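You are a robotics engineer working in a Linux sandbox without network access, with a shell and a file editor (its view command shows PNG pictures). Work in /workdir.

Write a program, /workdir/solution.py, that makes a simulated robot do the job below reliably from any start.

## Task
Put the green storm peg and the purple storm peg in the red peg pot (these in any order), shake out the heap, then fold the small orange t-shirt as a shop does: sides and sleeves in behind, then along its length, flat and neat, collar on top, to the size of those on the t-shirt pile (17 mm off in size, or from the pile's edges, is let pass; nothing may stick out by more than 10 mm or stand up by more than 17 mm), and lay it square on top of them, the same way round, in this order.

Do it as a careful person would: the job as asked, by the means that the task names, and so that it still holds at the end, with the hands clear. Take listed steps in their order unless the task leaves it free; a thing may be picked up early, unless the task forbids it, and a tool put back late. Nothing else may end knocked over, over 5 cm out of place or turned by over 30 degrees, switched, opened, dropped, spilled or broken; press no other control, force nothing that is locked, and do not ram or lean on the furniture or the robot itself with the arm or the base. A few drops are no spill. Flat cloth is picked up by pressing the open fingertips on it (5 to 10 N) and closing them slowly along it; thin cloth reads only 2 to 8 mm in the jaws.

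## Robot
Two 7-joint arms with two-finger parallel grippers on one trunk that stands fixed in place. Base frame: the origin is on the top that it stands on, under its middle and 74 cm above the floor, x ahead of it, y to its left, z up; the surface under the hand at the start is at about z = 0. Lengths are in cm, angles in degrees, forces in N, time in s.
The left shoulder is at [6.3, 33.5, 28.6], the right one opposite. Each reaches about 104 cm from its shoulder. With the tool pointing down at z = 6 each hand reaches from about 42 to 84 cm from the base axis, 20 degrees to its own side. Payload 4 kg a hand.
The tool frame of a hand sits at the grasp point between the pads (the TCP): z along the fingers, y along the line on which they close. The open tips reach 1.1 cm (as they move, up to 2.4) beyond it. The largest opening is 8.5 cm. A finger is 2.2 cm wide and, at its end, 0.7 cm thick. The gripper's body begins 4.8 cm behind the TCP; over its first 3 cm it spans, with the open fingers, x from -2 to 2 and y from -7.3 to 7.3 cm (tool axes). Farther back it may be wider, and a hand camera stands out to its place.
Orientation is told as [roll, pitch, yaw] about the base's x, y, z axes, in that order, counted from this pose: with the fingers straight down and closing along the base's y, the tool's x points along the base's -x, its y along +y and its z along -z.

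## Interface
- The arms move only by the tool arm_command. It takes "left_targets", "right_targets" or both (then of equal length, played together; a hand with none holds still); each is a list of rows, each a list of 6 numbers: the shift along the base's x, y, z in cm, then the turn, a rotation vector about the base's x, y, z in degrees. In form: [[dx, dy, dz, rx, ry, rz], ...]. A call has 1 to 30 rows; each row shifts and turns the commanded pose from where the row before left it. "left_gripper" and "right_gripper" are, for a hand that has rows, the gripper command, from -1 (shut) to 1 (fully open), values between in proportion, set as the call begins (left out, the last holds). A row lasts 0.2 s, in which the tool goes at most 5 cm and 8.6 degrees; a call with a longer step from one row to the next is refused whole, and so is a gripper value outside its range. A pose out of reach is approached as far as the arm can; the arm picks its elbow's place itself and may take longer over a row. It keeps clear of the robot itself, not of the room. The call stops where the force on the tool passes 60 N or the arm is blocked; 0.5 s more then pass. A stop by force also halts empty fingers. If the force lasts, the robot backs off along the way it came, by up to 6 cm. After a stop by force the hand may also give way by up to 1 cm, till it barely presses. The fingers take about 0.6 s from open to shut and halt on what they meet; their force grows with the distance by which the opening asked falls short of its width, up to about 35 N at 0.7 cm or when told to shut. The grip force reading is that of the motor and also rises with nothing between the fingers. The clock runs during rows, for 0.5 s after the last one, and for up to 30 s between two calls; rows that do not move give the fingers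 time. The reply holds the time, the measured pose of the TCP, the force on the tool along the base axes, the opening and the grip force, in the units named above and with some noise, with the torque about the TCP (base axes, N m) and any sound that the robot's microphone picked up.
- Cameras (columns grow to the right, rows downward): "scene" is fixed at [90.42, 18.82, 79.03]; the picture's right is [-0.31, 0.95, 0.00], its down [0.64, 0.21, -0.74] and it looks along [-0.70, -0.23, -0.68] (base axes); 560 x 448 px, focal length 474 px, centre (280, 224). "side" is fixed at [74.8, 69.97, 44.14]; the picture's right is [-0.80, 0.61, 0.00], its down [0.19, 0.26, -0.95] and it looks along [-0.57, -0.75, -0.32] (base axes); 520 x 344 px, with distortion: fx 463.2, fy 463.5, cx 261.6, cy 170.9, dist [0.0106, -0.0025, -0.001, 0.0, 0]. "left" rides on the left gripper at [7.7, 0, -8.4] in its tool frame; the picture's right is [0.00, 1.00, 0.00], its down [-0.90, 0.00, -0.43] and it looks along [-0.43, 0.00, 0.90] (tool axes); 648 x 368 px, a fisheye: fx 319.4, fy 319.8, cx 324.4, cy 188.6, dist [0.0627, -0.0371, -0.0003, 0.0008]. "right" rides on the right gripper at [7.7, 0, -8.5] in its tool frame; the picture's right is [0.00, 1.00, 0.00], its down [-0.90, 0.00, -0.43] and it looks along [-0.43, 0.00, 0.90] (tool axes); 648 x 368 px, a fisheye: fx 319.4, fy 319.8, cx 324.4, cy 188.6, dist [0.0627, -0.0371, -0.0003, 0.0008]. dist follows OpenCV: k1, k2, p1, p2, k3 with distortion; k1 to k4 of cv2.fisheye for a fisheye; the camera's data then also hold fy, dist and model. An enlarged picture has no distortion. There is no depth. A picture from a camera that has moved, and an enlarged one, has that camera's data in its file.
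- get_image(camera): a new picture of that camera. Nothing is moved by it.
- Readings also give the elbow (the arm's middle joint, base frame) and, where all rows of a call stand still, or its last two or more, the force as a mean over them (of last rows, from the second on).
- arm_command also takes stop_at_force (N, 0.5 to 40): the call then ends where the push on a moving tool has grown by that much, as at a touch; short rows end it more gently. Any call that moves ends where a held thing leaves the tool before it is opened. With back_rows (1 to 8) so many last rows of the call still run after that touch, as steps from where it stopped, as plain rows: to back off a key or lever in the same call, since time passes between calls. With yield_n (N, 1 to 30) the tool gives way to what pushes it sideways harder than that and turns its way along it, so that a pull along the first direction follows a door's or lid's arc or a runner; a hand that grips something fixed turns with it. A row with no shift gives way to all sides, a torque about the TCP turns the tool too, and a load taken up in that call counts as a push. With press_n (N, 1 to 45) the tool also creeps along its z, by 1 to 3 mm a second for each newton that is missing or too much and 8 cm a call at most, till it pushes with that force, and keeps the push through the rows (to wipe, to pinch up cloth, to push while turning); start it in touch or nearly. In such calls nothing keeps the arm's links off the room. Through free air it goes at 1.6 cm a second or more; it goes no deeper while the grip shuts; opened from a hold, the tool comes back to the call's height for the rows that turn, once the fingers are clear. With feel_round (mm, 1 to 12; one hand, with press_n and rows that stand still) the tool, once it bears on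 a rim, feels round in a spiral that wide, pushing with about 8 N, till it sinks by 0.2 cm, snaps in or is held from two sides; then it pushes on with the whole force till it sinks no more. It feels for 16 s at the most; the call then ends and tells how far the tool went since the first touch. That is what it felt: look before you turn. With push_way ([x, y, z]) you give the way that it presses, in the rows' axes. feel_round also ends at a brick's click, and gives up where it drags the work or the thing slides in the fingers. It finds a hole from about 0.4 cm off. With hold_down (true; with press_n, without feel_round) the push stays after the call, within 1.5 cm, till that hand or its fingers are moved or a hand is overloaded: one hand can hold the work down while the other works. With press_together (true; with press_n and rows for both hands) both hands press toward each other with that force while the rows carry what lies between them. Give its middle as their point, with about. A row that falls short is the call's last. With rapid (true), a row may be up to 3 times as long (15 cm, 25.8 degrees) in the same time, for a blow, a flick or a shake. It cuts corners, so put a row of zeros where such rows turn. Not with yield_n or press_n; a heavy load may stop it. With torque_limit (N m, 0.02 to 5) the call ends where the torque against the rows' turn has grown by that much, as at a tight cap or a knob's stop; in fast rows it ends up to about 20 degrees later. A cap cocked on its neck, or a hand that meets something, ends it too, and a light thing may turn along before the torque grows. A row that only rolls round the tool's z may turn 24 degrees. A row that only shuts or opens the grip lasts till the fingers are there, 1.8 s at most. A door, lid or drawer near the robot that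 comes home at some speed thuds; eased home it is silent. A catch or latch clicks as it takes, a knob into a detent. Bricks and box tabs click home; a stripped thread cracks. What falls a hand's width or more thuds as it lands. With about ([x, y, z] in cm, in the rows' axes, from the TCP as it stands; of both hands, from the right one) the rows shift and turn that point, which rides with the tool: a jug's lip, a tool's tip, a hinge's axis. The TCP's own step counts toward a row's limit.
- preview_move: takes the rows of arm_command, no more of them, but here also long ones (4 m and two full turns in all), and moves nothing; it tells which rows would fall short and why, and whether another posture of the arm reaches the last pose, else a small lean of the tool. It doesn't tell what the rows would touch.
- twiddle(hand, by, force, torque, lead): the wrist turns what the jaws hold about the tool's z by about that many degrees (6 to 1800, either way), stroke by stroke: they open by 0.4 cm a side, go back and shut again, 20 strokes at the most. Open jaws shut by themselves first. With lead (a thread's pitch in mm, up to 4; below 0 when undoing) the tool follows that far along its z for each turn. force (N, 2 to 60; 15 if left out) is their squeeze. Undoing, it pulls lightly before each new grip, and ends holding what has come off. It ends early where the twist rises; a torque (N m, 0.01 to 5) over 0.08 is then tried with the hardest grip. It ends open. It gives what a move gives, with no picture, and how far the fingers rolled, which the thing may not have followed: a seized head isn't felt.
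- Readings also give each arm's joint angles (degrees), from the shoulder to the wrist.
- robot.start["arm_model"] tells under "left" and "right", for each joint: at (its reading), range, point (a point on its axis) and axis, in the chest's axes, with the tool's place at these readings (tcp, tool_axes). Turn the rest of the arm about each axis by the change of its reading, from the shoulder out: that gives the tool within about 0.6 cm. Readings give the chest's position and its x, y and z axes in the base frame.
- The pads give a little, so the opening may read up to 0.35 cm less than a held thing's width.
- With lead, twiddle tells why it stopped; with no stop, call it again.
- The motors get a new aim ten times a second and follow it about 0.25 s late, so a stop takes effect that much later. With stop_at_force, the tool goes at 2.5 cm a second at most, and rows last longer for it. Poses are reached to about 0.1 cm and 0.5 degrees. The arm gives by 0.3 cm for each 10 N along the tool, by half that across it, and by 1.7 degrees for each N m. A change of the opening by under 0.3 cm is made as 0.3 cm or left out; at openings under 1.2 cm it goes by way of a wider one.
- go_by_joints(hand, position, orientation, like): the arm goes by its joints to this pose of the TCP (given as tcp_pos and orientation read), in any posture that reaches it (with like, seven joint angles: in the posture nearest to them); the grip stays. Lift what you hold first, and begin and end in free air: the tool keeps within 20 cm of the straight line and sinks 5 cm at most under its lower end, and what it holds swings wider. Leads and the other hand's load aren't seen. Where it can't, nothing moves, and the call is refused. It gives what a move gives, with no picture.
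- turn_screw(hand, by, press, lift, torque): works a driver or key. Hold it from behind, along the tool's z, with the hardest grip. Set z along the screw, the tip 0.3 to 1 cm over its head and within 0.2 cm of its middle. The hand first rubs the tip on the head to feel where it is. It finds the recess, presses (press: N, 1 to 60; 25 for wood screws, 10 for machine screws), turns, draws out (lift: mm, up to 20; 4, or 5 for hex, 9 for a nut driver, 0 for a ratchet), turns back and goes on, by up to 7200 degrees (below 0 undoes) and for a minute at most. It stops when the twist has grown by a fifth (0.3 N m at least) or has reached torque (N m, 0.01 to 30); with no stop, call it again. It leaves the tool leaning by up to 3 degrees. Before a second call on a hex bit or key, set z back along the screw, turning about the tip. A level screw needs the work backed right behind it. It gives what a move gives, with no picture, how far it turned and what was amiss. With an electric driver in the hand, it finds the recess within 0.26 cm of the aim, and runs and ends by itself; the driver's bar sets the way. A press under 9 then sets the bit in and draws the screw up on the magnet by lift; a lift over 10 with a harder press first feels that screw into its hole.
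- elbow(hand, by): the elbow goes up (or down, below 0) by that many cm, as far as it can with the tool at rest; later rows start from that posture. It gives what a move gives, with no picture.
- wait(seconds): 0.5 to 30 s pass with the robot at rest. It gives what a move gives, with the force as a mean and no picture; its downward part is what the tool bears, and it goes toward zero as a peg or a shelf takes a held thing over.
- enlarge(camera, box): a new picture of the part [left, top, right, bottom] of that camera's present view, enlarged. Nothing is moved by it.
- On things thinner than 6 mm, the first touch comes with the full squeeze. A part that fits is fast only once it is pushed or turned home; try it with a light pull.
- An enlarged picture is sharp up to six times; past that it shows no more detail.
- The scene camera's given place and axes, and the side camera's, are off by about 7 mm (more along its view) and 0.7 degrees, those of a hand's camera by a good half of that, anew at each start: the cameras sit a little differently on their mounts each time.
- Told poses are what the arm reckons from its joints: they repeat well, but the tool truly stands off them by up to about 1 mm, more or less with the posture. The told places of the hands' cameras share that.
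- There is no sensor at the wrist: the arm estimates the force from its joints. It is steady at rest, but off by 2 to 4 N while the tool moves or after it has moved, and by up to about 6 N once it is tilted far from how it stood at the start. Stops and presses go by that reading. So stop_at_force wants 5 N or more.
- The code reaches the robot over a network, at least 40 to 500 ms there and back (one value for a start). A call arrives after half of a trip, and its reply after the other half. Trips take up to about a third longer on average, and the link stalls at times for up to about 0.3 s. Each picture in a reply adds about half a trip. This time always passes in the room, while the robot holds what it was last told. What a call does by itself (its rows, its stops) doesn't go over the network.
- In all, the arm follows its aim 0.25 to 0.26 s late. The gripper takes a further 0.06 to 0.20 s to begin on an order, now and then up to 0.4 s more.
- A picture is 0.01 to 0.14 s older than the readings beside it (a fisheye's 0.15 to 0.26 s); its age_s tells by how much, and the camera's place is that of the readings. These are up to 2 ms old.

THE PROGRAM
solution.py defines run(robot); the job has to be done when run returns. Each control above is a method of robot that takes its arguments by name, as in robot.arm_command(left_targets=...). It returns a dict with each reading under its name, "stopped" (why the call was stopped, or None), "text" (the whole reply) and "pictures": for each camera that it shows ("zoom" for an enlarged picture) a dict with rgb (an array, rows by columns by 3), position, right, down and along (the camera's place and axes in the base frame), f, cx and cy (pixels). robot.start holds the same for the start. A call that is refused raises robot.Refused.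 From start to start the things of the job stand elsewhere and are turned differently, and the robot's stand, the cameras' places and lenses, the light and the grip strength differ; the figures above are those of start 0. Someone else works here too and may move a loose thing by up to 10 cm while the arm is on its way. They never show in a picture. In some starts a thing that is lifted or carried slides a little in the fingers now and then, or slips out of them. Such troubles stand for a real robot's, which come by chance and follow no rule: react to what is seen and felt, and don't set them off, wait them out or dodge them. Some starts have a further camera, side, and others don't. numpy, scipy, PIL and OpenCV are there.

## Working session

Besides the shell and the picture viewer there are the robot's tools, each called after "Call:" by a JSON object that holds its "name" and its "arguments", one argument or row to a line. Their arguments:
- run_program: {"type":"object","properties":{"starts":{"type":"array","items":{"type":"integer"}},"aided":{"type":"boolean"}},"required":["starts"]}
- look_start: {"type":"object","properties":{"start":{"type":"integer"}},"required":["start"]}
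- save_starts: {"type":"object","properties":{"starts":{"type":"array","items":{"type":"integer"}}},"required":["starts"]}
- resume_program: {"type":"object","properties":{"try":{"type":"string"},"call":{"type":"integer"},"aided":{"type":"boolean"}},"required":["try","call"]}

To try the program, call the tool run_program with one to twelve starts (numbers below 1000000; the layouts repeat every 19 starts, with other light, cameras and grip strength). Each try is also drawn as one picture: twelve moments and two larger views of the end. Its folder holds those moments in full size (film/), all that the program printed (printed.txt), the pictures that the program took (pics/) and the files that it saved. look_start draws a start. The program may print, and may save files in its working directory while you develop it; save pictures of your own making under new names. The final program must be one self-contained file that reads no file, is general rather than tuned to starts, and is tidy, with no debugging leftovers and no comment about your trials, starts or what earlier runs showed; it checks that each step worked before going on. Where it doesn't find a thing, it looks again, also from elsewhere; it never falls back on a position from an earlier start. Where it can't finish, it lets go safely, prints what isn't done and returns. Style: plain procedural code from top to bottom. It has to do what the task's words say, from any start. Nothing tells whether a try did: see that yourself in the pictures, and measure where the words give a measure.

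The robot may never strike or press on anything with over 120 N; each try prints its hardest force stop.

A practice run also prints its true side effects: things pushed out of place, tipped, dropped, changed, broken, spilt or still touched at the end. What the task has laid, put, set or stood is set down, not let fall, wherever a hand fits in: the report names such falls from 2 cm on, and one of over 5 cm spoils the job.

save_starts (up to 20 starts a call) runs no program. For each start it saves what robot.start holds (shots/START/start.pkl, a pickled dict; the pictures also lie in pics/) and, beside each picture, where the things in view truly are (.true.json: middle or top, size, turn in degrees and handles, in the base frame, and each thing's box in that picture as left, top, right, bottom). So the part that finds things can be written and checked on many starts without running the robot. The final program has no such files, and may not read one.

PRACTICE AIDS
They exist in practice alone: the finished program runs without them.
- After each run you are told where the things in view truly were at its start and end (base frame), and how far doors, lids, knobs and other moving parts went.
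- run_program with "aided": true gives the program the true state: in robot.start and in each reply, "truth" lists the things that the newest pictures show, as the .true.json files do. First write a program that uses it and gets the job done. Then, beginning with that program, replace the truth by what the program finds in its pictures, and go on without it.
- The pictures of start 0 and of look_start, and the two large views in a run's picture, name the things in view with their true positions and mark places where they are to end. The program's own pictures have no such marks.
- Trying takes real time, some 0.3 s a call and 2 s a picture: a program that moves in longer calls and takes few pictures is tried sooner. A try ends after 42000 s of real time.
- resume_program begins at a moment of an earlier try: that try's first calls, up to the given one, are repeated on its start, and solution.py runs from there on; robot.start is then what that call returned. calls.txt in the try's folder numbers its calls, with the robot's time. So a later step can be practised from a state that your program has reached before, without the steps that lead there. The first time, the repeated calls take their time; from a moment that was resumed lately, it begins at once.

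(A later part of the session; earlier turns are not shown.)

```bash
cd /workdir/dev; cat p4_cloth.py
```

```text
# ---------------------------------------------------------------- handling cloth

def holds_cloth(hand):
    return 0.05 < readings[hand + "_grip_width"] < 2.3


def find_room(robot):
    """Note how far the table is bare between the tray and the pile."""
    with suppress(Setback):  # the shirt may cover it
        take_stock(robot, ("pot",))
    pile, heading, length, width = table["pile"]
    table["left"] = pile.imag - (abs(heading.imag) * length + abs(heading.real) * width) / 2
    table["right"] = find_tray_side(picture(robot, "right"), table["pot"])
    table["mid"] = (table["left"] + table["right"]) / 2


def bare(points, margin):
    return ((points.imag > table["right"] + margin - 2) & (points.imag < table["left"] - margin)
            & (points.real > 11) & (points.real < table["edge"] - 0.5) & (abs(points - table["pot"]) > POT_RADIUS + margin + 1.5))


def look(robot, y):
    glance(robot, {"right": pose(table["edge"] - 26 + 1j * y, 48, 180, 14), "left": pose(46 + 1j * (y + 38), 42, 180)})
    return picture(robot, "right")


def come_down(robot, places, widths, force=7):
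    """Bring the fingertips to press on these places."""
    places = {h: within_reach(h, p) for h, p in places.items()}
    places = {h: raised(p, 0.7 + 1.2 * np.sin(np.radians(abs(spot(p[4:]))))) for h, p in places.items()}
    glance(robot, {h: raised(p, 13) for h, p in places.items()}, max(widths.values()))
    move(robot, {h: [raised(p, 4), p] for h, p in places.items()}, widths, step=[4.5, 2])
    if not arrived(places, 2):
        raise Setback("a place on the shirt is out of reach")
    for _ in range(4):
        note(robot.arm_command(**{h + "_targets": [[0.0] * 6] * 4 for h in places}, press_n=force))
        if all(readings[h + "_wrist_force"][2] > 0.6 * force for h in places):
            return


def pinch(robot, places, width, force=7):
    """Gather cloth from under the fingertips, set so far apart: one width, or one for each hand."""
    widths = dict(zip(places, np.broadcast_to(width, len(places))))
    for wider in (0, 1.5):
        come_down(robot, places, {h: widths[h] + wider for h in places}, force)
        grip(robot, places, 0, 2, press_n=force)
        places = {h: p for h, p in places.items() if not holds_cloth(h)}
        if not places:
            return
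        print("missed", *places)
    raise Setback("a pinch missed the cloth")


def carry(robot, ways, holding=None, **options):
    if not move(robot, ways, **options) or not all(holds_cloth(h) for h in holding or ways):
        raise Setback("the cloth was lost or held up on the way")


def carry_both(robot, stations, **options):
    carry(robot, {h: [station[h] for station in stations] for h in stations[0]}, **options)


def clear(hand, z=20):
    return raised(pose_of(hand), max(0, z - pose_of(hand)[2]))


def lift(robot, hands, z):
    """Raise empty hands; the call may end early where the fingers leave the cloth."""
    for _ in range(3):
        if all(pose_of(h)[2] > z - 1 for h in hands) or move(robot, {h: [clear(h, z)] for h in hands}, step=3):
            return


def release(robot, hands, width=3.5, wipe=0j, away=0j):
    """Open the jaws, brush out the pleat that they held, and rise."""
    here = {h: pose_of(h) for h in hands}
    move(robot, {h: [p, p, p, p + pose(wipe, 0, 0), p + pose(wipe + away, 5, 0), p + pose(wipe + away, 12, 0)] for h, p in here.items()},
         {h: width for h in hands}, step=[1, 1, 1, 1.5, 2.5, 4.4])
    lift(robot, hands, min(p[2] for p in here.values()) + 12)


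def aside(hand):
    return pose(46 + 1j * (table["mid"] + 42 * SIDE[hand]), 36, 180)


def put_back(robot):
    """Bring cloth that is still held to the middle of the table, and let go of it."""
    holding = [h for h in HANDS if holds_cloth(h)]
    if holding and max(pose_of(h)[2] for h in holding) > 4:
        ends = {h: pose(table["edge"] - 22 + 1j * (table["mid"] + 9 * SIDE[h]), 5, pose_of(h)[3]) for h in holding}
        for h in set(HANDS) - set(holding):
            move(robot, {h: [clear(h), aside(h)]}, {h: OPEN})
        move(robot, {h: [clear(h), raised(p, 45), p] for h, p in ends.items()})
    low = [h for h in HANDS if pose_of(h)[2] < 12]
    if low:
        release(robot, low)


def drag(robot, pulls):
    """Slide the cloth over the table under pressed fingertips; each hand has a start and an end."""
    yaws = {h: np.clip(180, *(easy_yaw(h, a) + np.array([-60, 60]))) for h, (a, _) in pulls.items()}
    come_down(robot, {h: pose(a, 0, yaws[h]) for h, (a, _) in pulls.items()}, dict.fromkeys(pulls, 2))
    move(robot, {h: [pose_of(h) + pose(b - a, 0, 0)] for h, (a, b) in pulls.items()}, step=2, press_n=7)
    lift(robot, pulls, 12)


# ---------------------------------------------------------------- shaking out

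def inward(mask, point):
    return unit(GRID[mask & (abs(GRID - point) < 5)].mean() - point)


def take_tip(robot, hand, mask, score):
    """Pinch the cloth where its border scores best; gives the place, and the yaw that turns the cloth toward the other hand."""
    border = outline(mask)
    border = border[bare(border, 3) & (abs(border - SHOULDER[hand]) > 19)]
    if not border.size:
        raise Setback("no tip of the shirt lies free")
    tip = border[score(border).argmax()]
    way = inward(mask, tip)
    yaw = yaws_for(hand, [tip], [way])[0]
    pinch(robot, {hand: pose(tip + 1.2 * way, 0, yaw)}, 4)
    yaw += np.angle(-1j * SIDE[hand] / way, deg=True)
    return tip, np.clip(yaw, 45 - 25 * SIDE[hand], 315 - 25 * SIDE[hand])


def take_hold(robot, hand, way):
    """Pinch the shirt's farthest tip, along a way if one is given; on the pile, its left shoulder. Gives the hand and its yaw."""
    pile, collar = table["pile"][:2]
    cam = look(robot, table["mid"])
    on_pile = ndimage.binary_erosion(coloured(from_above(cam, PILE_TOP + 1.5), ORANGE) & around(pile, 13), disc(2.5))
    if area(on_pile) > 60:
        point = min(GRID[on_pile], key=lambda p: abs(p - pile - collar * (9 - 8j)))
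        glance(robot, {"right": aside("right")})
        pinch(robot, {"left": pose(point, PILE_TOP + 2, easy_yaw("left", point))}, 3)
        carry(robot, {"left": [clear("left", 30), pose(point + 10 - 8j, 45, 180)]}, step=3)
        return "left", 180
    mask = find_cloth(cam)
    glance(robot, {OTHER[hand]: aside(OTHER[hand])})
    return hand, take_tip(robot, hand, mask, lambda p: (p / way).real if way else abs(p - GRID[mask].mean()))[1]


def shake_out(robot, hand, yaw):
    """Hang the shirt from one tip after another, each the farthest from the last, till it is held by a sleeve and a hem corner."""
    x, mid, yaws = table["edge"] - 17, table["mid"], {hand: yaw}

    def over(hand, out, z, lean, x=x):
        return pose(x + 1j * (mid + SIDE[hand] * out), z, yaws[hand], -1j * SIDE[hand] * lean)

    def stretched(beyond, z, span, lean):
        return {h: over(h, span / 2 + 1.5 * SIDE[h], z, lean, table["edge"] + beyond) for h in HANDS}

    for tips in range(2, 8):
        other, side = OTHER[hand], SIDE[hand]
        if other in yaws:
            carry(robot, {hand: [over(hand, 12, 34, 25)], other: [over(other, 15, 24, 25)]}, [hand])
        top = over(hand, -18, 58, 40)
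        carry(robot, {hand: [raised(pose_of(hand), 0.5), raised(pose_of(hand), 1), over(hand, 0, 50, 30), top],
                      other: [pose_of(other), pose_of(other), aside(other), aside(other)]}, [hand], widths={other: OPEN})
        carry(robot, {hand: [raised(top, -12), top, raised(top, -12), top, top, top]}, step=14, rapid=True)
        held = over(hand, 32, 22, 35)
        carry(robot, {hand: [raised(top, -7), held], other: [aside(other), pose(x + 2 + 1j * (mid - 12 * side), 38, 180, 6)]}, [hand], step=4)
        tip, yaws[other] = take_tip(robot, other, find_cloth(picture(robot, other)), lambda p: abs(p - spot(held)) * ((held[1] - p.imag) * side > 0))
        hand = other
        if tips > 3:
            carry_both(robot, [stretched(-9, 35, min(abs(tip - spot(held)), 37), 25)])
            move(robot, {h: [p] for h, p in stretched(-9, 35, 55, 25).items()}, step=0.5, stop_at_force=6)
            span = (pose_of("left") - pose_of("right"))[1] - 1
            print("span", span, abs(tip - spot(held)), tips)
            if span > abs(SLEEVE_TOP - HEM_CORNER.conjugate()) - 1.4:
                break
    narrow = min(span, table["left"] - table["right"] - 8)
    carry_both(robot, [stretched(3, 35, span, 20), stretched(3, 14, span, 20), stretched(-12, 7, narrow, 5), stretched(-33.5, 2, narrow, -8)], step=3.5)
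    release(robot, HANDS)


def lay_out(robot, mask, before):
    """Lift the shirt by its top edge and lay it down with the collar over the table's edge; gives the hands that took a sleeve."""
    border = outline(mask)
    neck, heading, misfit = find_neck(border)
    print("neck", border[neck], np.angle(heading, deg=True), misfit)
    if misfit > 17 or heading.real < 0.2:
        raise Setback("the shirt's neck does not show")
    places, yaws, bites = {}, {}, {}
    for h in HANDS:
        steps = (neck + SIDE[h] * np.arange(66)) % len(border)
        edge, inwards = border[steps], 1j * course(border)[steps]
        slope = np.angle(-inwards / heading, deg=True) * SIDE[h]
        tip = 36 + np.append(slope[36:] > 85, True).argmax()
        whole = tip > 52 and abs(slope[30:50] - 32).max() < 25  # a sleeve that is folded or twisted has to hang free
        k = 44 if whole or (tip > 48 and h not in before) else 30
        free = np.flatnonzero(bare(edge + 1.5 * inwards, 3)[:k + 1])
        if not free.size or free[-1] < 20:
            raise Setback("the shirt lies too near to other things")
        k = free[-1]
        way = unit(inwards[k - 3:k + 3].sum())
        pair = yaws_for(h, [edge[k], 40 + 1j * (table["mid"] + 20 * SIDE[h])], [way, -turn(25 * SIDE[h])], [table["pile"][0]])
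        places[h], yaws[h], bites[h] = pose(edge[k] + 1.3 * way, 0, pair[0]), pair[1], SHIRT[k]
        print(h, "tip", tip, "dev", abs(slope[30:50] - 32).max(), "k", k, edge[k], np.angle(way, deg=True), pair)
    pinch(robot, places, 4)
    y, end = lane(), table["edge"] + 0.5

    def hung(x, z, lean, lying=0):
        ahead = {h: b.real + 8.2 for h, b in bites.items()}
        return {h: pose(x + lying * ahead[h] + 1j * (y + SIDE[h] * (b.imag - 1.5)), z + (1 - lying) * ahead[h], yaws[h], -1j * SIDE[h] * lean)
                for h, b in bites.items()}

    carry(robot, {h: [raised(pose_of(h), 10), hung(34, 44, 20)[h]] for h in HANDS})
    carry_both(robot, [hung(24, 42, 20), hung(34, 46, 20), hung(24, 42, 20), hung(24, 42, 20)], step=11, rapid=True)
    carry_both(robot, [hung(end - 35, 40, 15), hung(end - 35, 37, 15), hung(end - 3, 4.5, 0, 1), hung(end, 1.5, 0, 1)], step=3.5)
    release(robot, HANDS)
    return [h for h in HANDS if bites[h].imag > 17]


def lane():
    """Where the open shirt has room, clear of the tray and as near as may be straight ahead of the robot."""
    return max(min(0, table["left"] - 26), table["right"] + 26.5)


def home():
    """Where the middle of the shirt's top edge is to lie."""
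    return max(table["edge"] - 0.5, 11.5 + LENGTH) + 1j * lane()


def corner_of(border, way):
    return border[(border / way).real.argmax()]


def sided(point, side):
    return point.real + 1j * side * point.imag


def pull_straight(robot, mask):
    border = outline(mask)
    pulls = {}
    for h in HANDS:
        inside = 3 - 3j * SIDE[h]
        pulls[h] = corner_of(border, -1 + 0.6j * SIDE[h]) + inside, home() + sided(HEM_CORNER, SIDE[h]) + inside + 0.6j * SIDE[h]
    drag(robot, pulls)


def spread(robot, hand, way):
    """Get the shirt to lie flat on its front, collar away from the robot; gives its border, origin and heading."""
    for attempt in range(6):
        try:
            find_room(robot)
            first = take_hold(robot, hand, way)
            # A tip on the hand's own side leads to the same face up again, one on the other side to the other face.
            hand = OTHER[hand]
            way = 0.5 * (-1) ** (attempt // 2) + 1j * SIDE[hand]
            shake_out(robot, *first)
            mask = find_cloth(look(robot, table["mid"]))
            sleeves = HANDS
            for _ in range(4):
                sleeves = lay_out(robot, mask, sleeves)
                pull_straight(robot, find_cloth(look(robot, lane())))
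                cam = look(robot, lane())
                mask = find_cloth(cam)
                if shows_print(cam, mask):
                    way = -1 - 0.6j * SIDE[hand]
                    raise Setback("the shirt lies on its back")
                border = outline(mask)
                origin, heading, miss = fit(SHIRT, border, border.mean() - SHIRT.mean(), 1)
                print("fit", origin, np.angle(heading, deg=True), "area", area(mask), "miss", np.percentile(miss, [50, 80, 95, 100]))
                if area(mask) > 1400 and np.percentile(miss, 95) < 1.8:
                    return border, origin, heading
        except Setback as trouble:
            print("Trying again:", trouble)
            put_back(robot)
    raise Setback("the shirt would not lie flat")


# ---------------------------------------------------------------- folding

def fold_over(robot, ends, height, rise, wipe, tilts):
    """Carry what the hands hold in an arc to these ends; a tilted hand lays it down flatter."""
    ways = {}
    for h, end in ends.items():
        start, tilt = pose_of(h), tilts.get(h, 0)
        line = end - spot(start)
        ways[h] = [pose(spot(start) + line * (1 - np.cos(np.pi * t)) / 2, start[2] + (height + tilt / 60) * t + (1 + rise * abs(line) / 2) * np.sin(np.pi * t),
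                        start[3], spot(start[4:]) * (1 - t) - tilt * t * unit(line)) for t in np.linspace(0, 1, 7)[1:]]
    carry(robot, ways, step=3)
    release(robot, ends, 3, wipe * unit(line), 2 * unit(line))
    for h in tilts:
        move(robot, {h: [clear(h) * [1, 1, 1, 1, 0, 0]]})


def fold_side(robot, hand, border, origin, heading, creases, tilts):
    """Fold the hand's side of the shirt onto its back, along a line this far from the middle at the sleeve and at the hem."""
    side = SIDE[hand]
    own = sided((border - origin) / heading, side)
    cuff = own[abs(own - (0.65 * SLEEVE_TOP + 0.35 * SLEEVE_LOW)).argmin()] - 0.9j
    room = (table[hand] - (origin + heading * cuff.real).imag) * side - 4.3  # keeps the fingers off the tray and the pile
    bites = {hand: cuff.real + 1j * min(cuff.imag, room), OTHER[hand]: corner_of(own, -1 + 1j) + 1.3 - 0.7j}
    print("bites", *bites.values(), creases)
    points = {h: origin + heading * sided(b, side) for h, b in bites.items()}
    pinch(robot, {h: pose(p, 0, yaws_for(h, [p], [1j * heading], [table["pile"][0]])[0]) for h, p in points.items()}, 3)
    ends = {h: b.conjugate() + 2j * crease + slack for (h, b), crease, slack in zip(bites.items(), creases, (2.3j - 0.7, 1.6j))}
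    fold_over(robot, {h: origin + heading * sided(end, side) for h, end in ends.items()}, 1.2, 0.6, 2.5, tilts)


def side_line(border, origin, heading, side):
    """How far from the middle the shirt's side runs, at the sleeve and at the hem."""
    own = (border - origin) / heading
    own = own[(own.imag * side > 4) & (own.real < -6) & (own.real > 3 - LENGTH)]
    print("side", side, np.array([(own.imag * side)[abs(own.real - x).argmin()] for x in (-6, -12, -18, -24, -30, -36, -40)]))
    return np.polyval(np.polyfit(own.real, own.imag * side, 1), [-15, 1.5 - LENGTH])


def fold_sides(robot, border, origin, heading):
    widths = table["pile"][3] - np.array([1.0, 1.7])  # narrower at the hem, which is to lie hidden
    half = (border - origin) / heading
    half = half[half.imag > -4]
    fold_side(robot, "right", border, origin, heading, widths / 2 - [0.5, 0.3], {})
    if origin.imag > 3:
        starts = {"left": origin + heading * (-37 - 1j), "right": origin + heading * (-9 - 6j)}
        drag(robot, {h: (p, (p - origin) / heading + origin.real) for h, p in starts.items()})
        origin, heading = origin.real + 0j, 1
    border = outline(find_cloth(look(robot, origin.imag), 0.5))
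    origin, heading, miss = fit(half, border, origin, heading)
    print("fit", origin, np.angle(heading, deg=True), "miss", np.percentile(miss, [50, 80, 95, 100]))
    fold_side(robot, "left", border, origin, heading, np.clip(widths - side_line(border, origin, heading, -1), 7, 10.5), {"left": 35})
    return origin.imag


def find_bundle(cam, z):
    """Middle, direction, length and width of the folded shirt, which points away from the robot."""
    middle, heading, length, width = box(outline(find_cloth(cam, z)))
    if abs(heading.real) < 0.7:
        heading, length, width = heading * 1j, width, length
    return middle, heading * np.sign(heading.real), length, width


def ends_at(own, y):
    """Where a line along the folded shirt, this far from its middle, enters and leaves it."""
    line = own[abs(own.imag - y) < 0.6].real
    if not line.size:
        raise Setback("the folded shirt is out of shape")
    return np.array([line.min(), line.max()])


def fold_hem(robot, y):
    """Lay the hem a little short of the shoulders; gives the length from shoulder to hem on each side."""
    cam = look(robot, y)
    middle, heading, length, width = find_bundle(cam, 0.7)
    origin, border = middle + heading * length / 2, outline(find_cloth(cam, 0.5))
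    left, right = side_line(border, origin, heading, 1), side_line(border, origin, heading, -1)
    own = (border - origin) / heading
    lines = (left[1] - right[1]) / 2 + np.array([1, -1]) * max(6.2, (left[1] + right[1]) / 2 - 2.4)
    bites = {h: ends_at(own, y)[0] + V["depth"] + 1j * y for h, y in zip(HANDS, lines)}
    lengths = {h: np.ptp(ends_at(own, GRIP_LINE * SIDE[h])) for h in HANDS}
    print("strip", left, right, "length", length, width, *bites.values(), *lengths.values())
    # The lean brings the outer finger down to the table, where it gathers the lowest layer too.
    pinch(robot, {h: pose(origin + heading * b, 0.3, 180 + np.angle(heading, deg=True) + 70 * SIDE[h], 5 * heading * turn(-20 * SIDE[h]))
                  for h, b in bites.items()}, 2 * V["depth"] + 1.6, 9)
    shift = ((left[0] - right[0]) - (left[1] - right[1])) / 2
    ends = {h: origin + heading * (-V["hem"] - V["depth"] + 1.2 + sum(bites.values()).real / 2 - b.conjugate() + 1j * shift) for h, b in bites.items()}
    fold_over(robot, ends, 2.0, 0.75, 2, {})
    return lengths


# ---------------------------------------------------------------- onto the pile

GRIP_LINE = 7.1


def find_hem(heights, side):
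    """How far from the bundle's middle the hem's edge makes a step in its heights, on one side."""
    x, y = PATCH[:, 0].real, PATCH[0].imag * side
    steps = ndimage.gaussian_filter1d(np.clip(heights[:, (y > 1.5) & (y < 6)], 0.4, 2).mean(1), 0.4 * FINE, order=1)
    return x[np.where((x > 2) & (x < 9.5), steps, 0).argmin()]


def lay_on_pile(robot, y, lengths):
    """Take the bundle up by its shoulders and hem together, and lay it over on to its other face."""
    take_stock(robot, ("pile",))
    pile, collar, size, breadth = table["pile"]
    cam = look(robot, y)
    middle, heading, length, width = find_bundle(cam, 1.0)
    print("folded", middle, np.angle(heading, deg=True), length, width, "pile", table["pile"][0], np.angle(table["pile"][1], deg=True), *table["pile"][2:])
    if abs(length - size - 2) > 2.5 or abs(width - breadth) > 2:
        raise Setback("the folded shirt is not of the pile's size")
    own = (outline(find_cloth(cam, 0.4)) - middle) / heading
    shoulders = np.mean([ends_at(own, GRIP_LINE * SIDE[h])[1] for h in HANDS])
    heights, _ = relief(close_ups(robot, "right", middle, heading, 2, 180), middle + heading * PATCH, 0)
    # The inner finger gathers the hem, and the outer one the shoulder that lies under it.
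    hems = np.array([find_hem(heights, SIDE[h]) for h in HANDS])
    bite = np.clip(shoulders - V["outer"] - hems.mean() + V["take"], 5.5, 7.8)
    start = min(hems.mean() + bite / 2, hems.min() + OPEN / 2) - V["take"]
    widths = np.maximum(2 * (start - hems + V["take"]), bite - 1.2)
    hang = (np.mean(list(lengths.values())) - shoulders + start - V["take"]) / 2 - 1
    print("ends", shoulders, "hem", hems, "by lengths", *[2 * ends_at(own, GRIP_LINE * SIDE[h])[0] + lengths[h] - shoulders for h in HANDS], "widths", widths, "start", start)

    def held(point, z, way, lean=0):
        return {h: pose(point + 1j * way * GRIP_LINE * SIDE[h], z, 270 + np.angle(way, deg=True), (lean + 15j * (h == "right")) * way) for h in HANDS}

    glance(robot, {"right": pose(36 - 12j, 30, 250), "left": pose(36 + 16j, 30, 230)})
    point, over = middle + heading * start, PILE_TOP + hang + 6
    pinch(robot, held(point, 0.6, heading, -V["tilt"]), widths, V["force"])
    carry_both(robot, [held(point - 3 * heading, 9, heading), held(point - 12 * heading, hang, heading), held(point - 12 * heading, over, heading)], step=3)
    snap(robot, point - 12 * heading, 40, 20)
    end = pile + collar * (hang - size / 2 + V["past"])
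    far = end - collar * (hang + V["early"])
    lean = np.clip(1.8 * ((end + collar * (6 + 1j * GRIP_LINE)).real - 21), -20, 0)  # keeps the right wrist off the left arm
    print("hang", hang, "end", end, "lean", lean)
    carry_both(robot, [held(far, over, -collar), held(far, over - 5, -collar)], step=3)
    carry_both(robot, [held(end - 10 * collar, PILE_TOP + 12.5, -collar), held(end - 3 * collar, PILE_TOP + 5, -collar, lean / 2),
                       held(end, PILE_TOP + V["low"], -collar, lean)], step=2)
    release(robot, HANDS, 3, V["brush"] * collar, 2 * collar)
    move(robot, {h: [raised(pose_of(h), 10) + pose(-8 * collar, 0, 0)] for h in HANDS})
    glance(robot, {"right": pose(44, 35, 230)})


FINE = 10  # pixels per cm in close views
PATCH = (np.arange(-17 * FINE, 17 * FINE)[:, None] + 1j * np.arange(-15 * FINE, 15 * FINE)) / FINE


def close_ups(robot, hand, point, heading, z, yaw):
    """Two enlarged pictures of a place, from above two opposite corners."""
    cams = []
    for shift in (heading * (4 + 4j), heading * (-4 - 4j)):
        glance(robot, {hand: pose(point + 4.5 * turn(yaw) + shift, z + 33, yaw, -14 * turn(yaw) - 1.7 * shift)})
        cams.append(remounted(robot.enlarge(camera=hand, box=[209, 3, 439, 233])["pictures"]["zoom"], mounts[hand]))
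    return cams


def relief(cams, points, base):
    """The height over the base at these points, as the level at which two pictures agree best, and how well they do."""
    grains = []
    for cam in cams:
        grey = np.log(cam["rgb"].astype(np.float32).sum(-1) + 20)
        scale = cam["f"] / (cam["position"][2] - base)
        grain = cv2.GaussianBlur(grey, (0, 0), 0.06 * scale) - cv2.GaussianBlur(grey, (0, 0), 0.3 * scale)
        grains.append(grain / np.sqrt(cv2.GaussianBlur(grain ** 2, (0, 0), 0.4 * scale) + 1e-6))
    levels, fits = np.arange(-0.5, 7.5, 0.1), []
    for z in levels:
        a, b = [cv2.remap(grain, *project(cam, points, base + z), cv2.INTER_LINEAR) for grain, cam in zip(grains, cams)]
        fits.append(cv2.GaussianBlur(a * b, (0, 0), 0.5 * FINE))
    fits = ndimage.gaussian_filter1d(np.array(fits), 1, axis=0)
    return cv2.medianBlur(np.float32(levels[fits.argmax(0)]), 5), fits.max(0)


def inspect(robot):
    """In the pile's own axes: where the shirt is, where its print is, and its heights (0 where they are not sure)."""
    pile, collar = table["pile"][:2]
    cams, points = close_ups(robot, "left", pile, collar, PILE_TOP + 2, 290), pile + collar * PATCH
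    cloth = [coloured(cv2.remap(cam["rgb"], *project(cam, points, PILE_TOP + 1.2), cv2.INTER_LINEAR), ORANGE) for cam in cams]
    shirt = ndimage.binary_opening(np.logical_and(*cloth), iterations=2)
    enclosed = np.logical_and(*[np.maximum.accumulate(shirt[:, ::way], axis=1)[:, ::way] for way in (1, -1)])
    heights, agreement = relief(cams, points, PILE_TOP)
    sure = ndimage.binary_erosion(ndimage.binary_closing(np.logical_and(*cloth), iterations=2), iterations=6) & (agreement > 0.35)
    smooth = ndimage.maximum_filter(heights, 3) - ndimage.minimum_filter(heights, 3) < 0.8
    return shirt, ndimage.binary_opening(enclosed & ~cloth[0] & (PATCH.real < 3), iterations=5), heights * ndimage.binary_opening(sure & smooth, iterations=3)


def faults_of(shirt, printed, heights):
    """What is amiss with the shirt on the pile, with some of the allowance kept back."""
    length, width = table["pile"][2:]
    if shirt.sum() < 250 * FINE ** 2 or not heights.any():
        return ["the shirt is not on the pile"]
    x, y = PATCH[shirt].real, PATCH[shirt].imag
    beyond = np.array([x.max() - 0.4 - length / 2, -x.min() - length / 2, y.max() - width / 2, -y.min() - width / 2])
    _, heading, *_ = box(PATCH[shirt])
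    skew = wrap(4 * np.angle(heading, deg=True)) / 4
    own = (PATCH[shirt] - complex(x.max() + x.min(), y.max() + y.min()) / 2) / turn(skew)

    def reaches(way, span):
        """How far the shirt reaches this way, for each cm along that edge."""
        along = own / way
        return np.array([along.real[abs(along.imag - at) < 0.5].max(initial=0) for at in span])

    edges = [reaches(way, np.arange(-reach, reach + 1)) for way, reach in ((1j, 9), (-1j, 9), (-1, 7))]
    tips, neck = reaches(1, np.arange(-7, 8)).max(), np.median(reaches(1, np.arange(-2, 3)))
    top, level = np.percentile(heights[heights > 0], [99.7, 50])
    print("JUDGE beyond", beyond, "size", beyond.reshape(2, 2).sum(1), "skew", skew, "out", np.array([e.max() - np.median(e) for e in edges]), "notch", tips - neck,
          "collar", reaches(1, np.arange(-9, 10, 1.5)), "top", top, level, "print", printed.sum() / FINE ** 2, PATCH[printed].mean() if printed.any() else 0)
    checks = {"it is not of the pile's size": abs(beyond.reshape(2, 2).sum(1)).max() < 1.5,
              "it is not square on the pile": abs(beyond).max() < 1.5 and abs(skew) < 6,
              "something sticks out": max(edge.max() - np.median(edge) for edge in edges) < 0.9,
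              "something stands up": top < min(level + 1.5, 3.7),
              "its front is not on top": printed.sum() > 10 * FINE ** 2}
    return [fault for fault, passed in checks.items() if not passed]


def press_flat(robot):
    """Press down what stands up on the shirt on the pile; gives what is then still amiss."""
    pile, collar, length, width = table["pile"]
    for presses in (5, 4, 3, 0):
        shirt, printed, heights = inspect(robot)
        faults = faults_of(shirt, printed, heights)
        top, level = np.percentile(heights[heights > 0], [99.7, 50]) if heights.any() else (0, 0)
        if not presses or top < min(level + 1.0, 3.2) or top > 6:
            return faults
        for _ in range(presses):
            peak = PATCH.flat[heights.argmax()]
            if heights.max() < min(level + 0.5, 2.9):
                break
            heights[abs(PATCH - peak) < 5] = 0
            place = np.clip(peak.real, 3.5 - length / 2, length / 2 - 3.5) + 1j * np.clip(peak.imag, 2 - width / 2, width / 2 - 2)
            p = pose(pile + collar * place, PILE_TOP + 1.2, 270 + np.angle(-collar, deg=True))
            move(robot, {"left": [raised(p, 7), raised(p, 7), p]}, {"left": 3.5}, step=[4.4, 4.4, 2])
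            grip(robot, ["left"], 3.5, 4, press_n=15)
            lift(robot, ["left"], PILE_TOP + 8)
```

Call:
{"name": "run_program", "arguments": {
  "starts": [702,691,688,708,719,704,734,731,733,741,751,754],
  "aided": true
}}

```text
start 702: the program ran to its end; ended at 755 s after 395 calls; force stops 0; side effects: none; picture: runs/021_start702/film.png
truly, at the start (base frame, cm): green storm peg middle [44.8, -28.3, 1.2], turned -65.0 degrees; red peg pot middle [29.3, -33.6, 3.4], turned -161.0 degrees; purple storm peg middle [39.1, -30.3, 1.2], turned -79.0 degrees; small orange t-shirt middle [34.2, -6.9, 3.0], its own corners (two of the hem, then the upper outer ends) [[35.0, -13.9, 0.2], [34.4, -8.4, 0.1], [44.4, -3.2, 0.1], [26.7, -12.8, 0.1]], the middle of its top edge [36.9, 1.8, 0.4], 20% lying open; peg tray middle [35.8, -31.4, 0.6], turned 109.0 degrees; folded yellow t-shirt middle [40.5, 37.3, 5.2], turned 99.0 degrees; folded green t-shirt middle [41.1, 37.3, 3.1], turned 100.0 degrees
truly, at the end (base frame, cm): green storm peg middle [29.4, -33.6, 1.6], turned 0.0 degrees; red peg pot middle [29.2, -33.7, 3.4], turned -161.0 degrees; purple storm peg middle [29.6, -33.6, 3.2], turned -4.0 degrees; small orange t-shirt middle [41.7, 38.2, 7.3], its own corners (two of the hem, then the upper outer ends) [[34.2, 35.5, 7.3], [33.0, 40.6, 7.1], [40.3, 35.0, 7.1], [38.3, 42.8, 7.6]], the middle of its top edge [30.0, 36.6, 6.4], 29% lying open; folded yellow t-shirt middle [40.8, 37.6, 5.2], turned 98.0 degrees; folded green t-shirt middle [41.2, 37.4, 3.1], turned 99.0 degrees; folded blue t-shirt middle [39.8, 37.4, 1.0], turned 97.0 degrees

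start 691: the program ran to its end; ended at 843 s after 363 calls; force stops 0; side effects: none; picture: runs/021_start691/film.png
truly, at the start (base frame, cm): green storm peg middle [41.1, -23.4, 1.2], turned -64.0 degrees; red peg pot middle [25.7, -28.9, 3.4], turned -160.0 degrees; purple storm peg middle [35.4, -25.4, 1.2], turned -78.0 degrees; small orange t-shirt middle [29.2, 3.1, 3.0], its own corners (two of the hem, then the upper outer ends) [[30.0, -3.9, 0.2], [29.4, 1.6, 0.1], [39.4, 6.8, 0.1], [21.7, -2.8, 0.1]], the middle of its top edge [31.9, 11.8, 0.4], 20% lying open; peg tray middle [32.1, -26.6, 0.6], turned 110.0 degrees
truly, at the end (base frame, cm): green storm peg middle [26.3, -28.9, 1.6], turned 9.0 degrees; red peg pot middle [25.9, -28.9, 3.4], turned -162.0 degrees; purple storm peg middle [26.0, -29.1, 3.2], turned 13.0 degrees; small orange t-shirt middle [33.9, 48.9, 7.5], its own corners (two of the hem, then the upper outer ends) [[24.5, 48.7, 6.7], [35.8, 40.6, 4.0], [30.0, 53.8, 7.2], [32.5, 54.2, 7.0]], the middle of its top edge [22.4, 48.7, 6.4], 26% lying open; folded yellow t-shirt middle [31.1, 50.5, 5.2], turned 83.0 degrees; folded green t-shirt middle [31.2, 49.6, 3.1], turned 86.0 degrees; folded blue t-shirt middle [30.1, 50.6, 1.0], turned 85.0 degrees

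start 688: the program ran to its end; ended at 1149 s after 599 calls; force stops 0; side effects: none; picture: runs/021_start688/film.png
truly, at the start (base frame, cm): green storm peg middle [37.7, -28.4, 1.2], turned -75.0 degrees; red peg pot middle [21.6, -30.9, 3.4], turned -171.0 degrees; purple storm peg middle [31.8, -29.3, 1.2], turned -89.0 degrees; small orange t-shirt middle [29.2, -6.9, 3.0], its own corners (two of the hem, then the upper outer ends) [[30.0, -13.9, 0.2], [29.4, -8.4, 0.1], [39.4, -3.2, 0.1], [21.7, -12.8, 0.1]], the middle of its top edge [31.9, 1.8, 0.4], 20% lying open; peg tray middle [28.3, -29.9, 0.6], turned 99.0 degrees
truly, at the end (base frame, cm): green storm peg middle [22.0, -30.3, 1.6], turned 10.0 degrees; red peg pot middle [21.6, -30.8, 3.4], turned -171.0 degrees; purple storm peg middle [22.0, -32.5, 1.6], turned -171.0 degrees; small orange t-shirt middle [34.3, 37.1, 7.5], its own corners (two of the hem, then the upper outer ends) [[26.9, 31.4, 7.6], [25.8, 37.3, 7.5], [31.9, 39.2, 7.1], [31.0, 39.3, 7.8]], the middle of its top edge [25.2, 34.8, 6.5], 26% lying open; folded yellow t-shirt middle [34.8, 37.2, 5.2], turned 111.0 degrees; folded green t-shirt middle [35.3, 37.4, 3.1], turned 112.0 degrees; folded blue t-shirt middle [33.9, 37.7, 1.0], turned 110.0 degrees

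start 708: the program ran to its end; ended at 699 s after 371 calls; force stops 0; side effects: none; picture: runs/021_start708/film.png
truly, at the start (base frame, cm): green storm peg middle [44.0, -26.4, 1.2], turned -91.0 degrees; red peg pot middle [27.8, -24.3, 3.4], turned 173.0 degrees; purple storm peg middle [38.0, -25.6, 1.2], turned -105.0 degrees; small orange t-shirt middle [34.2, -1.8, 3.0], its own corners (two of the hem, then the upper outer ends) [[35.0, -8.9, 0.2], [34.4, -3.4, 0.1], [44.4, 1.8, 0.1], [26.7, -7.8, 0.1]], the middle of its top edge [36.9, 6.8, 0.4], 20% lying open; peg tray middle [34.5, -25.2, 0.6], turned 83.0 degrees; folded yellow t-shirt middle [39.8, 42.4, 5.2], turned 94.0 degrees; folded green t-shirt middle [40.4, 42.4, 3.1], turned 95.0 degrees; folded blue t-shirt middle [39.0, 42.8, 1.0], turned 93.0 degrees
truly, at the end (base frame, cm): green storm peg middle [28.5, -24.0, 1.6], turned -160.0 degrees; red peg pot middle [27.7, -24.3, 3.4], turned 173.0 degrees; purple storm peg middle [28.1, -24.2, 3.2], turned -161.0 degrees; small orange t-shirt middle [40.9, 42.4, 7.4], its own corners (two of the hem, then the upper outer ends) [[33.3, 39.0, 6.5], [31.3, 45.2, 7.1], [39.3, 37.6, 7.6], [41.4, 43.4, 7.1]], the middle of its top edge [30.3, 41.1, 6.6], 28% lying open; folded yellow t-shirt middle [39.8, 42.5, 5.2], turned 94.0 degrees; folded green t-shirt middle [40.4, 42.4, 3.1], turned 95.0 degrees; folded blue t-shirt middle [39.0, 42.8, 1.0], turned 93.0 degrees

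start 719: the program ran to its end; ended at 1199 s after 587 calls; force stops 0; side effects: none; picture: runs/021_start719/film.png
truly, at the start (base frame, cm): green storm peg middle [41.9, -25.1, 1.2], turned -78.0 degrees; red peg pot middle [25.7, -26.9, 3.4], turned -174.0 degrees; purple storm peg middle [35.9, -25.7, 1.2], turned -92.0 degrees; small orange t-shirt middle [31.8, 1.4, 3.0], its own corners (two of the hem, then the upper outer ends) [[31.0, 8.5, 0.2], [31.6, 3.0, 0.1], [21.6, -2.2, 0.1], [39.3, 7.4, 0.1]], the middle of its top edge [29.1, -7.2, 0.4], 20% lying open; peg tray middle [32.4, -26.1, 0.6], turned 96.0 degrees
truly, at the end (base frame, cm): green storm peg middle [26.2, -26.8, 1.6], turned 20.0 degrees; red peg pot middle [25.9, -26.9, 3.4], turned -172.0 degrees; purple storm peg middle [26.0, -26.7, 3.2], turned -165.0 degrees; small orange t-shirt middle [38.3, 48.5, 6.2], its own corners (two of the hem, then the upper outer ends) [[43.8, 39.3, 0.2], [38.7, 39.0, 0.9], [32.8, 51.6, 6.8], [36.3, 53.0, 6.8]], the middle of its top edge [24.2, 48.8, 6.4], 33% lying open; folded yellow t-shirt middle [34.2, 51.5, 5.2], turned 95.0 degrees; folded green t-shirt middle [34.8, 51.0, 3.1], turned 96.0 degrees; folded blue t-shirt middle [33.5, 51.2, 1.0], turned 94.0 degrees

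start 704: the program ran to its end; ended at 899 s after 416 calls; force stops 0; side effects: none; picture: runs/021_start704/film.png
truly, at the start (base frame, cm): green storm peg middle [43.6, -23.9, 1.2], turned -79.0 degrees; red peg pot middle [27.4, -25.3, 3.4], turned -175.0 degrees; purple storm peg middle [37.6, -24.4, 1.2], turned -93.0 degrees; small orange t-shirt middle [36.8, -3.6, 3.0], its own corners (two of the hem, then the upper outer ends) [[36.0, 3.5, 0.2], [36.6, -2.0, 0.1], [26.6, -7.2, 0.1], [44.3, 2.4, 0.1]], the middle of its top edge [34.1, -12.2, 0.4], 20% lying open; peg tray middle [34.2, -24.7, 0.6], turned 95.0 degrees
truly, at the end (base frame, cm): green storm peg middle [27.5, -24.8, 1.6], turned -157.0 degrees; red peg pot middle [27.7, -24.8, 3.4], turned -173.0 degrees; purple storm peg middle [27.6, -24.9, 3.2], turned -160.0 degrees; small orange t-shirt middle [33.7, 49.8, 7.4], its own corners (two of the hem, then the upper outer ends) [[32.3, 41.8, 7.6], [25.1, 48.0, 7.1], [31.3, 45.2, 6.8], [32.3, 47.0, 7.2]], the middle of its top edge [25.3, 41.3, 6.4], 28% lying open; folded yellow t-shirt middle [33.7, 48.8, 5.2], turned 119.0 degrees; folded green t-shirt middle [34.2, 49.0, 3.1], turned 120.0 degrees; folded blue t-shirt middle [33.0, 49.5, 1.0], turned 118.0 degrees

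start 734: the program ran to its end; ended at 963 s after 432 calls; force stops 0; side effects: none; picture: runs/021_start734/film.png
truly, at the start (base frame, cm): green storm peg middle [46.5, -36.2, 1.2], turned -92.0 degrees; red peg pot middle [30.4, -34.0, 3.4], turned 172.0 degrees; purple storm peg middle [40.6, -35.4, 1.2], turned -106.0 degrees; small orange t-shirt middle [34.2, -6.9, 3.0], its own corners (two of the hem, then the upper outer ends) [[35.0, -13.9, 0.2], [34.4, -8.4, 0.1], [44.4, -3.2, 0.1], [26.7, -12.8, 0.1]], the middle of its top edge [36.9, 1.8, 0.4], 20% lying open; peg tray middle [37.1, -34.9, 0.6], turned 82.0 degrees
truly, at the end (base frame, cm): green storm peg middle [30.7, -34.2, 1.6], turned 0.0 degrees; red peg pot middle [30.3, -34.0, 3.4], turned 172.0 degrees; purple storm peg middle [30.8, -33.8, 3.2], turned 176.0 degrees; small orange t-shirt middle [35.8, 42.6, 7.4], its own corners (two of the hem, then the upper outer ends) [[28.4, 41.0, 7.7], [26.6, 44.1, 7.2], [33.0, 37.7, 7.4], [33.6, 46.0, 7.5]], the middle of its top edge [25.1, 40.4, 6.4], 27% lying open; folded yellow t-shirt middle [35.9, 42.8, 5.2], turned 93.0 degrees; folded green t-shirt middle [36.5, 42.6, 3.1], turned 94.0 degrees; folded blue t-shirt middle [35.1, 43.1, 1.0], turned 92.0 degrees

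start 731: the program ran to its end; ended at 982 s after 467 calls; force stops 0; side effects: none; picture: runs/021_start731/film.png
truly, at the start (base frame, cm): green storm peg middle [41.4, -28.4, 1.2], turned -91.0 degrees; red peg pot middle [25.2, -26.3, 3.4], turned 173.0 degrees; purple storm peg middle [35.4, -27.6, 1.2], turned -105.0 degrees; small orange t-shirt middle [29.2, 3.1, 3.0], its own corners (two of the hem, then the upper outer ends) [[30.0, -3.9, 0.2], [29.4, 1.6, 0.1], [39.4, 6.8, 0.1], [21.7, -2.8, 0.1]], the middle of its top edge [31.9, 11.8, 0.4], 20% lying open; peg tray middle [31.9, -27.2, 0.6], turned 83.0 degrees
truly, at the end (base frame, cm): green storm peg middle [25.3, -26.2, 1.6], turned -160.0 degrees; red peg pot middle [25.2, -26.2, 3.4], turned 173.0 degrees; purple storm peg middle [25.2, -26.2, 3.2], turned -162.0 degrees; small orange t-shirt middle [34.4, 51.5, 7.3], its own corners (two of the hem, then the upper outer ends) [[29.1, 43.2, 7.0], [24.2, 50.4, 6.9], [34.2, 46.0, 7.1], [32.1, 54.2, 7.4]], the middle of its top edge [23.9, 47.4, 6.4], 28% lying open; folded yellow t-shirt middle [32.4, 51.2, 5.2], turned 120.0 degrees; folded green t-shirt middle [32.9, 51.4, 3.1], turned 121.0 degrees; folded blue t-shirt middle [31.7, 51.8, 1.0], turned 118.0 degrees

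start 733: the program ran to its end; ended at 841 s after 433 calls; force stops 0; side effects: none; picture: runs/021_start733/film.png
truly, at the start (base frame, cm): green storm peg middle [43.0, -24.3, 1.2], turned -82.0 degrees; red peg pot middle [26.7, -24.9, 3.4], turned -178.0 degrees; purple storm peg middle [37.0, -24.5, 1.2], turned -96.0 degrees; small orange t-shirt middle [34.2, -1.9, 3.0], its own corners (two of the hem, then the upper outer ends) [[35.0, -8.9, 0.2], [34.4, -3.4, 0.1], [44.4, 1.8, 0.1], [26.7, -7.8, 0.1]], the middle of its top edge [36.9, 6.8, 0.4], 20% lying open; peg tray middle [33.5, -24.6, 0.6], turned 92.0 degrees; folded yellow t-shirt middle [35.9, 43.1, 5.2], turned 85.0 degrees; folded green t-shirt middle [36.4, 42.9, 3.1], turned 86.0 degrees; folded blue t-shirt middle [35.5, 44.2, 1.0], turned 83.0 degrees
truly, at the end (base frame, cm): green storm peg middle [27.3, -24.9, 1.6], turned -158.0 degrees; red peg pot middle [26.8, -25.0, 3.4], turned -178.0 degrees; purple storm peg middle [27.2, -25.0, 3.2], turned -161.0 degrees; small orange t-shirt middle [38.6, 40.9, 7.5], its own corners (two of the hem, then the upper outer ends) [[29.4, 41.4, 6.7], [43.9, 33.3, 1.8], [36.1, 38.5, 7.6], [35.5, 47.7, 6.7]], the middle of its top edge [27.1, 42.9, 6.4], 26% lying open; folded yellow t-shirt middle [36.1, 43.2, 5.2], turned 85.0 degrees; folded green t-shirt middle [36.5, 42.9, 3.1], turned 86.0 degrees; folded blue t-shirt middle [35.5, 44.2, 1.0], turned 83.0 degrees

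start 741: the program ran to its end; ended at 1171 s after 538 calls; force stops 0; side effects: none; picture: runs/021_start741/film.png
truly, at the start (base frame, cm): green storm peg middle [48.3, -31.7, 1.2], turned -92.0 degrees; red peg pot middle [32.2, -29.4, 3.4], turned 172.0 degrees; purple storm peg middle [42.4, -30.9, 1.2], turned -106.0 degrees; small orange t-shirt middle [36.8, -3.6, 3.0], its own corners (two of the hem, then the upper outer ends) [[36.0, 3.5, 0.2], [36.6, -2.0, 0.1], [26.6, -7.2, 0.1], [44.3, 2.4, 0.1]], the middle of its top edge [34.1, -12.2, 0.4], 20% lying open; peg tray middle [38.9, -30.4, 0.6], turned 82.0 degrees
truly, at the end (base frame, cm): green storm peg middle [32.2, -29.5, 1.6], turned -170.0 degrees; red peg pot middle [32.0, -29.4, 3.4], turned 172.0 degrees; purple storm peg middle [32.1, -29.3, 3.2], turned -174.0 degrees; small orange t-shirt middle [38.6, 46.2, 7.3], its own corners (two of the hem, then the upper outer ends) [[28.6, 44.2, 7.8], [29.1, 51.3, 7.1], [39.3, 47.2, 6.7], [38.7, 49.0, 8.0]], the middle of its top edge [28.2, 47.2, 6.7], 27% lying open; folded yellow t-shirt middle [37.2, 47.1, 5.2], turned 85.0 degrees; folded green t-shirt middle [37.8, 46.8, 3.1], turned 86.0 degrees; folded blue t-shirt middle [36.8, 48.0, 1.0], turned 84.0 degrees

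start 751: the program ran to its end; ended at 1385 s after 636 calls; force stops 0; side effects: none; picture: runs/021_start751/film.png
truly, at the start (base frame, cm): green storm peg middle [38.3, -36.5, 1.2], turned -95.0 degrees; red peg pot middle [22.3, -33.4, 3.4], turned 169.0 degrees; purple storm peg middle [32.4, -35.4, 1.2], turned -109.0 degrees; small orange t-shirt middle [31.8, -8.6, 3.0], its own corners (two of the hem, then the upper outer ends) [[31.0, -1.5, 0.2], [31.6, -7.0, 0.1], [21.6, -12.2, 0.1], [39.3, -2.6, 0.1]], the middle of its top edge [29.1, -17.2, 0.4], 20% lying open; peg tray middle [29.0, -34.7, 0.6], turned 79.0 degrees
truly, at the end (base frame, cm): green storm peg middle [22.4, -32.9, 1.6], turned -2.0 degrees; red peg pot middle [22.4, -33.1, 3.4], turned 170.0 degrees; purple storm peg middle [22.7, -33.5, 3.2], turned 176.0 degrees; small orange t-shirt middle [30.9, 44.8, 7.6], its own corners (two of the hem, then the upper outer ends) [[22.2, 41.6, 6.8], [35.7, 38.1, 5.9], [28.8, 44.1, 7.0], [27.8, 48.5, 6.7]], the middle of its top edge [19.3, 43.8, 6.4], 26% lying open; folded yellow t-shirt middle [28.3, 45.7, 5.2], turned 104.0 degrees; folded green t-shirt middle [28.9, 45.6, 3.1], turned 106.0 degrees; folded blue t-shirt middle [27.6, 45.5, 1.0], turned 103.0 degrees

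start 754: the program ran to its end; ended at 981 s after 501 calls; force stops 0; side effects: none; picture: runs/021_start754/film.png
truly, at the start (base frame, cm): green storm peg middle [39.4, -27.9, 1.2], turned -99.0 degrees; red peg pot middle [23.6, -23.6, 3.4], turned 165.0 degrees; purple storm peg middle [33.6, -26.3, 1.2], turned -113.0 degrees; small orange t-shirt middle [31.8, 1.4, 3.0], its own corners (two of the hem, then the upper outer ends) [[31.0, 8.5, 0.2], [31.6, 3.0, 0.1], [21.6, -2.2, 0.1], [39.3, 7.4, 0.1]], the middle of its top edge [29.1, -7.2, 0.4], 20% lying open; peg tray middle [30.2, -25.4, 0.6], turned 75.0 degrees
truly, at the end (base frame, cm): green storm peg middle [23.2, -23.7, 1.6], turned -155.0 degrees; red peg pot middle [23.6, -23.5, 3.4], turned 165.0 degrees; purple storm peg middle [23.6, -23.5, 3.2], turned -153.0 degrees; small orange t-shirt middle [32.2, 47.3, 7.2], its own corners (two of the hem, then the upper outer ends) [[20.9, 49.8, 7.3], [32.0, 39.4, 2.7], [38.9, 56.4, 2.3], [31.0, 48.2, 6.6]], the middle of its top edge [21.2, 50.8, 6.8], 29% lying open; folded yellow t-shirt middle [28.4, 50.5, 5.2], turned 71.0 degrees; folded green t-shirt middle [28.8, 50.2, 3.1], turned 72.0 degrees; folded blue t-shirt middle [28.2, 51.1, 1.0], turned 69.0 degrees
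```

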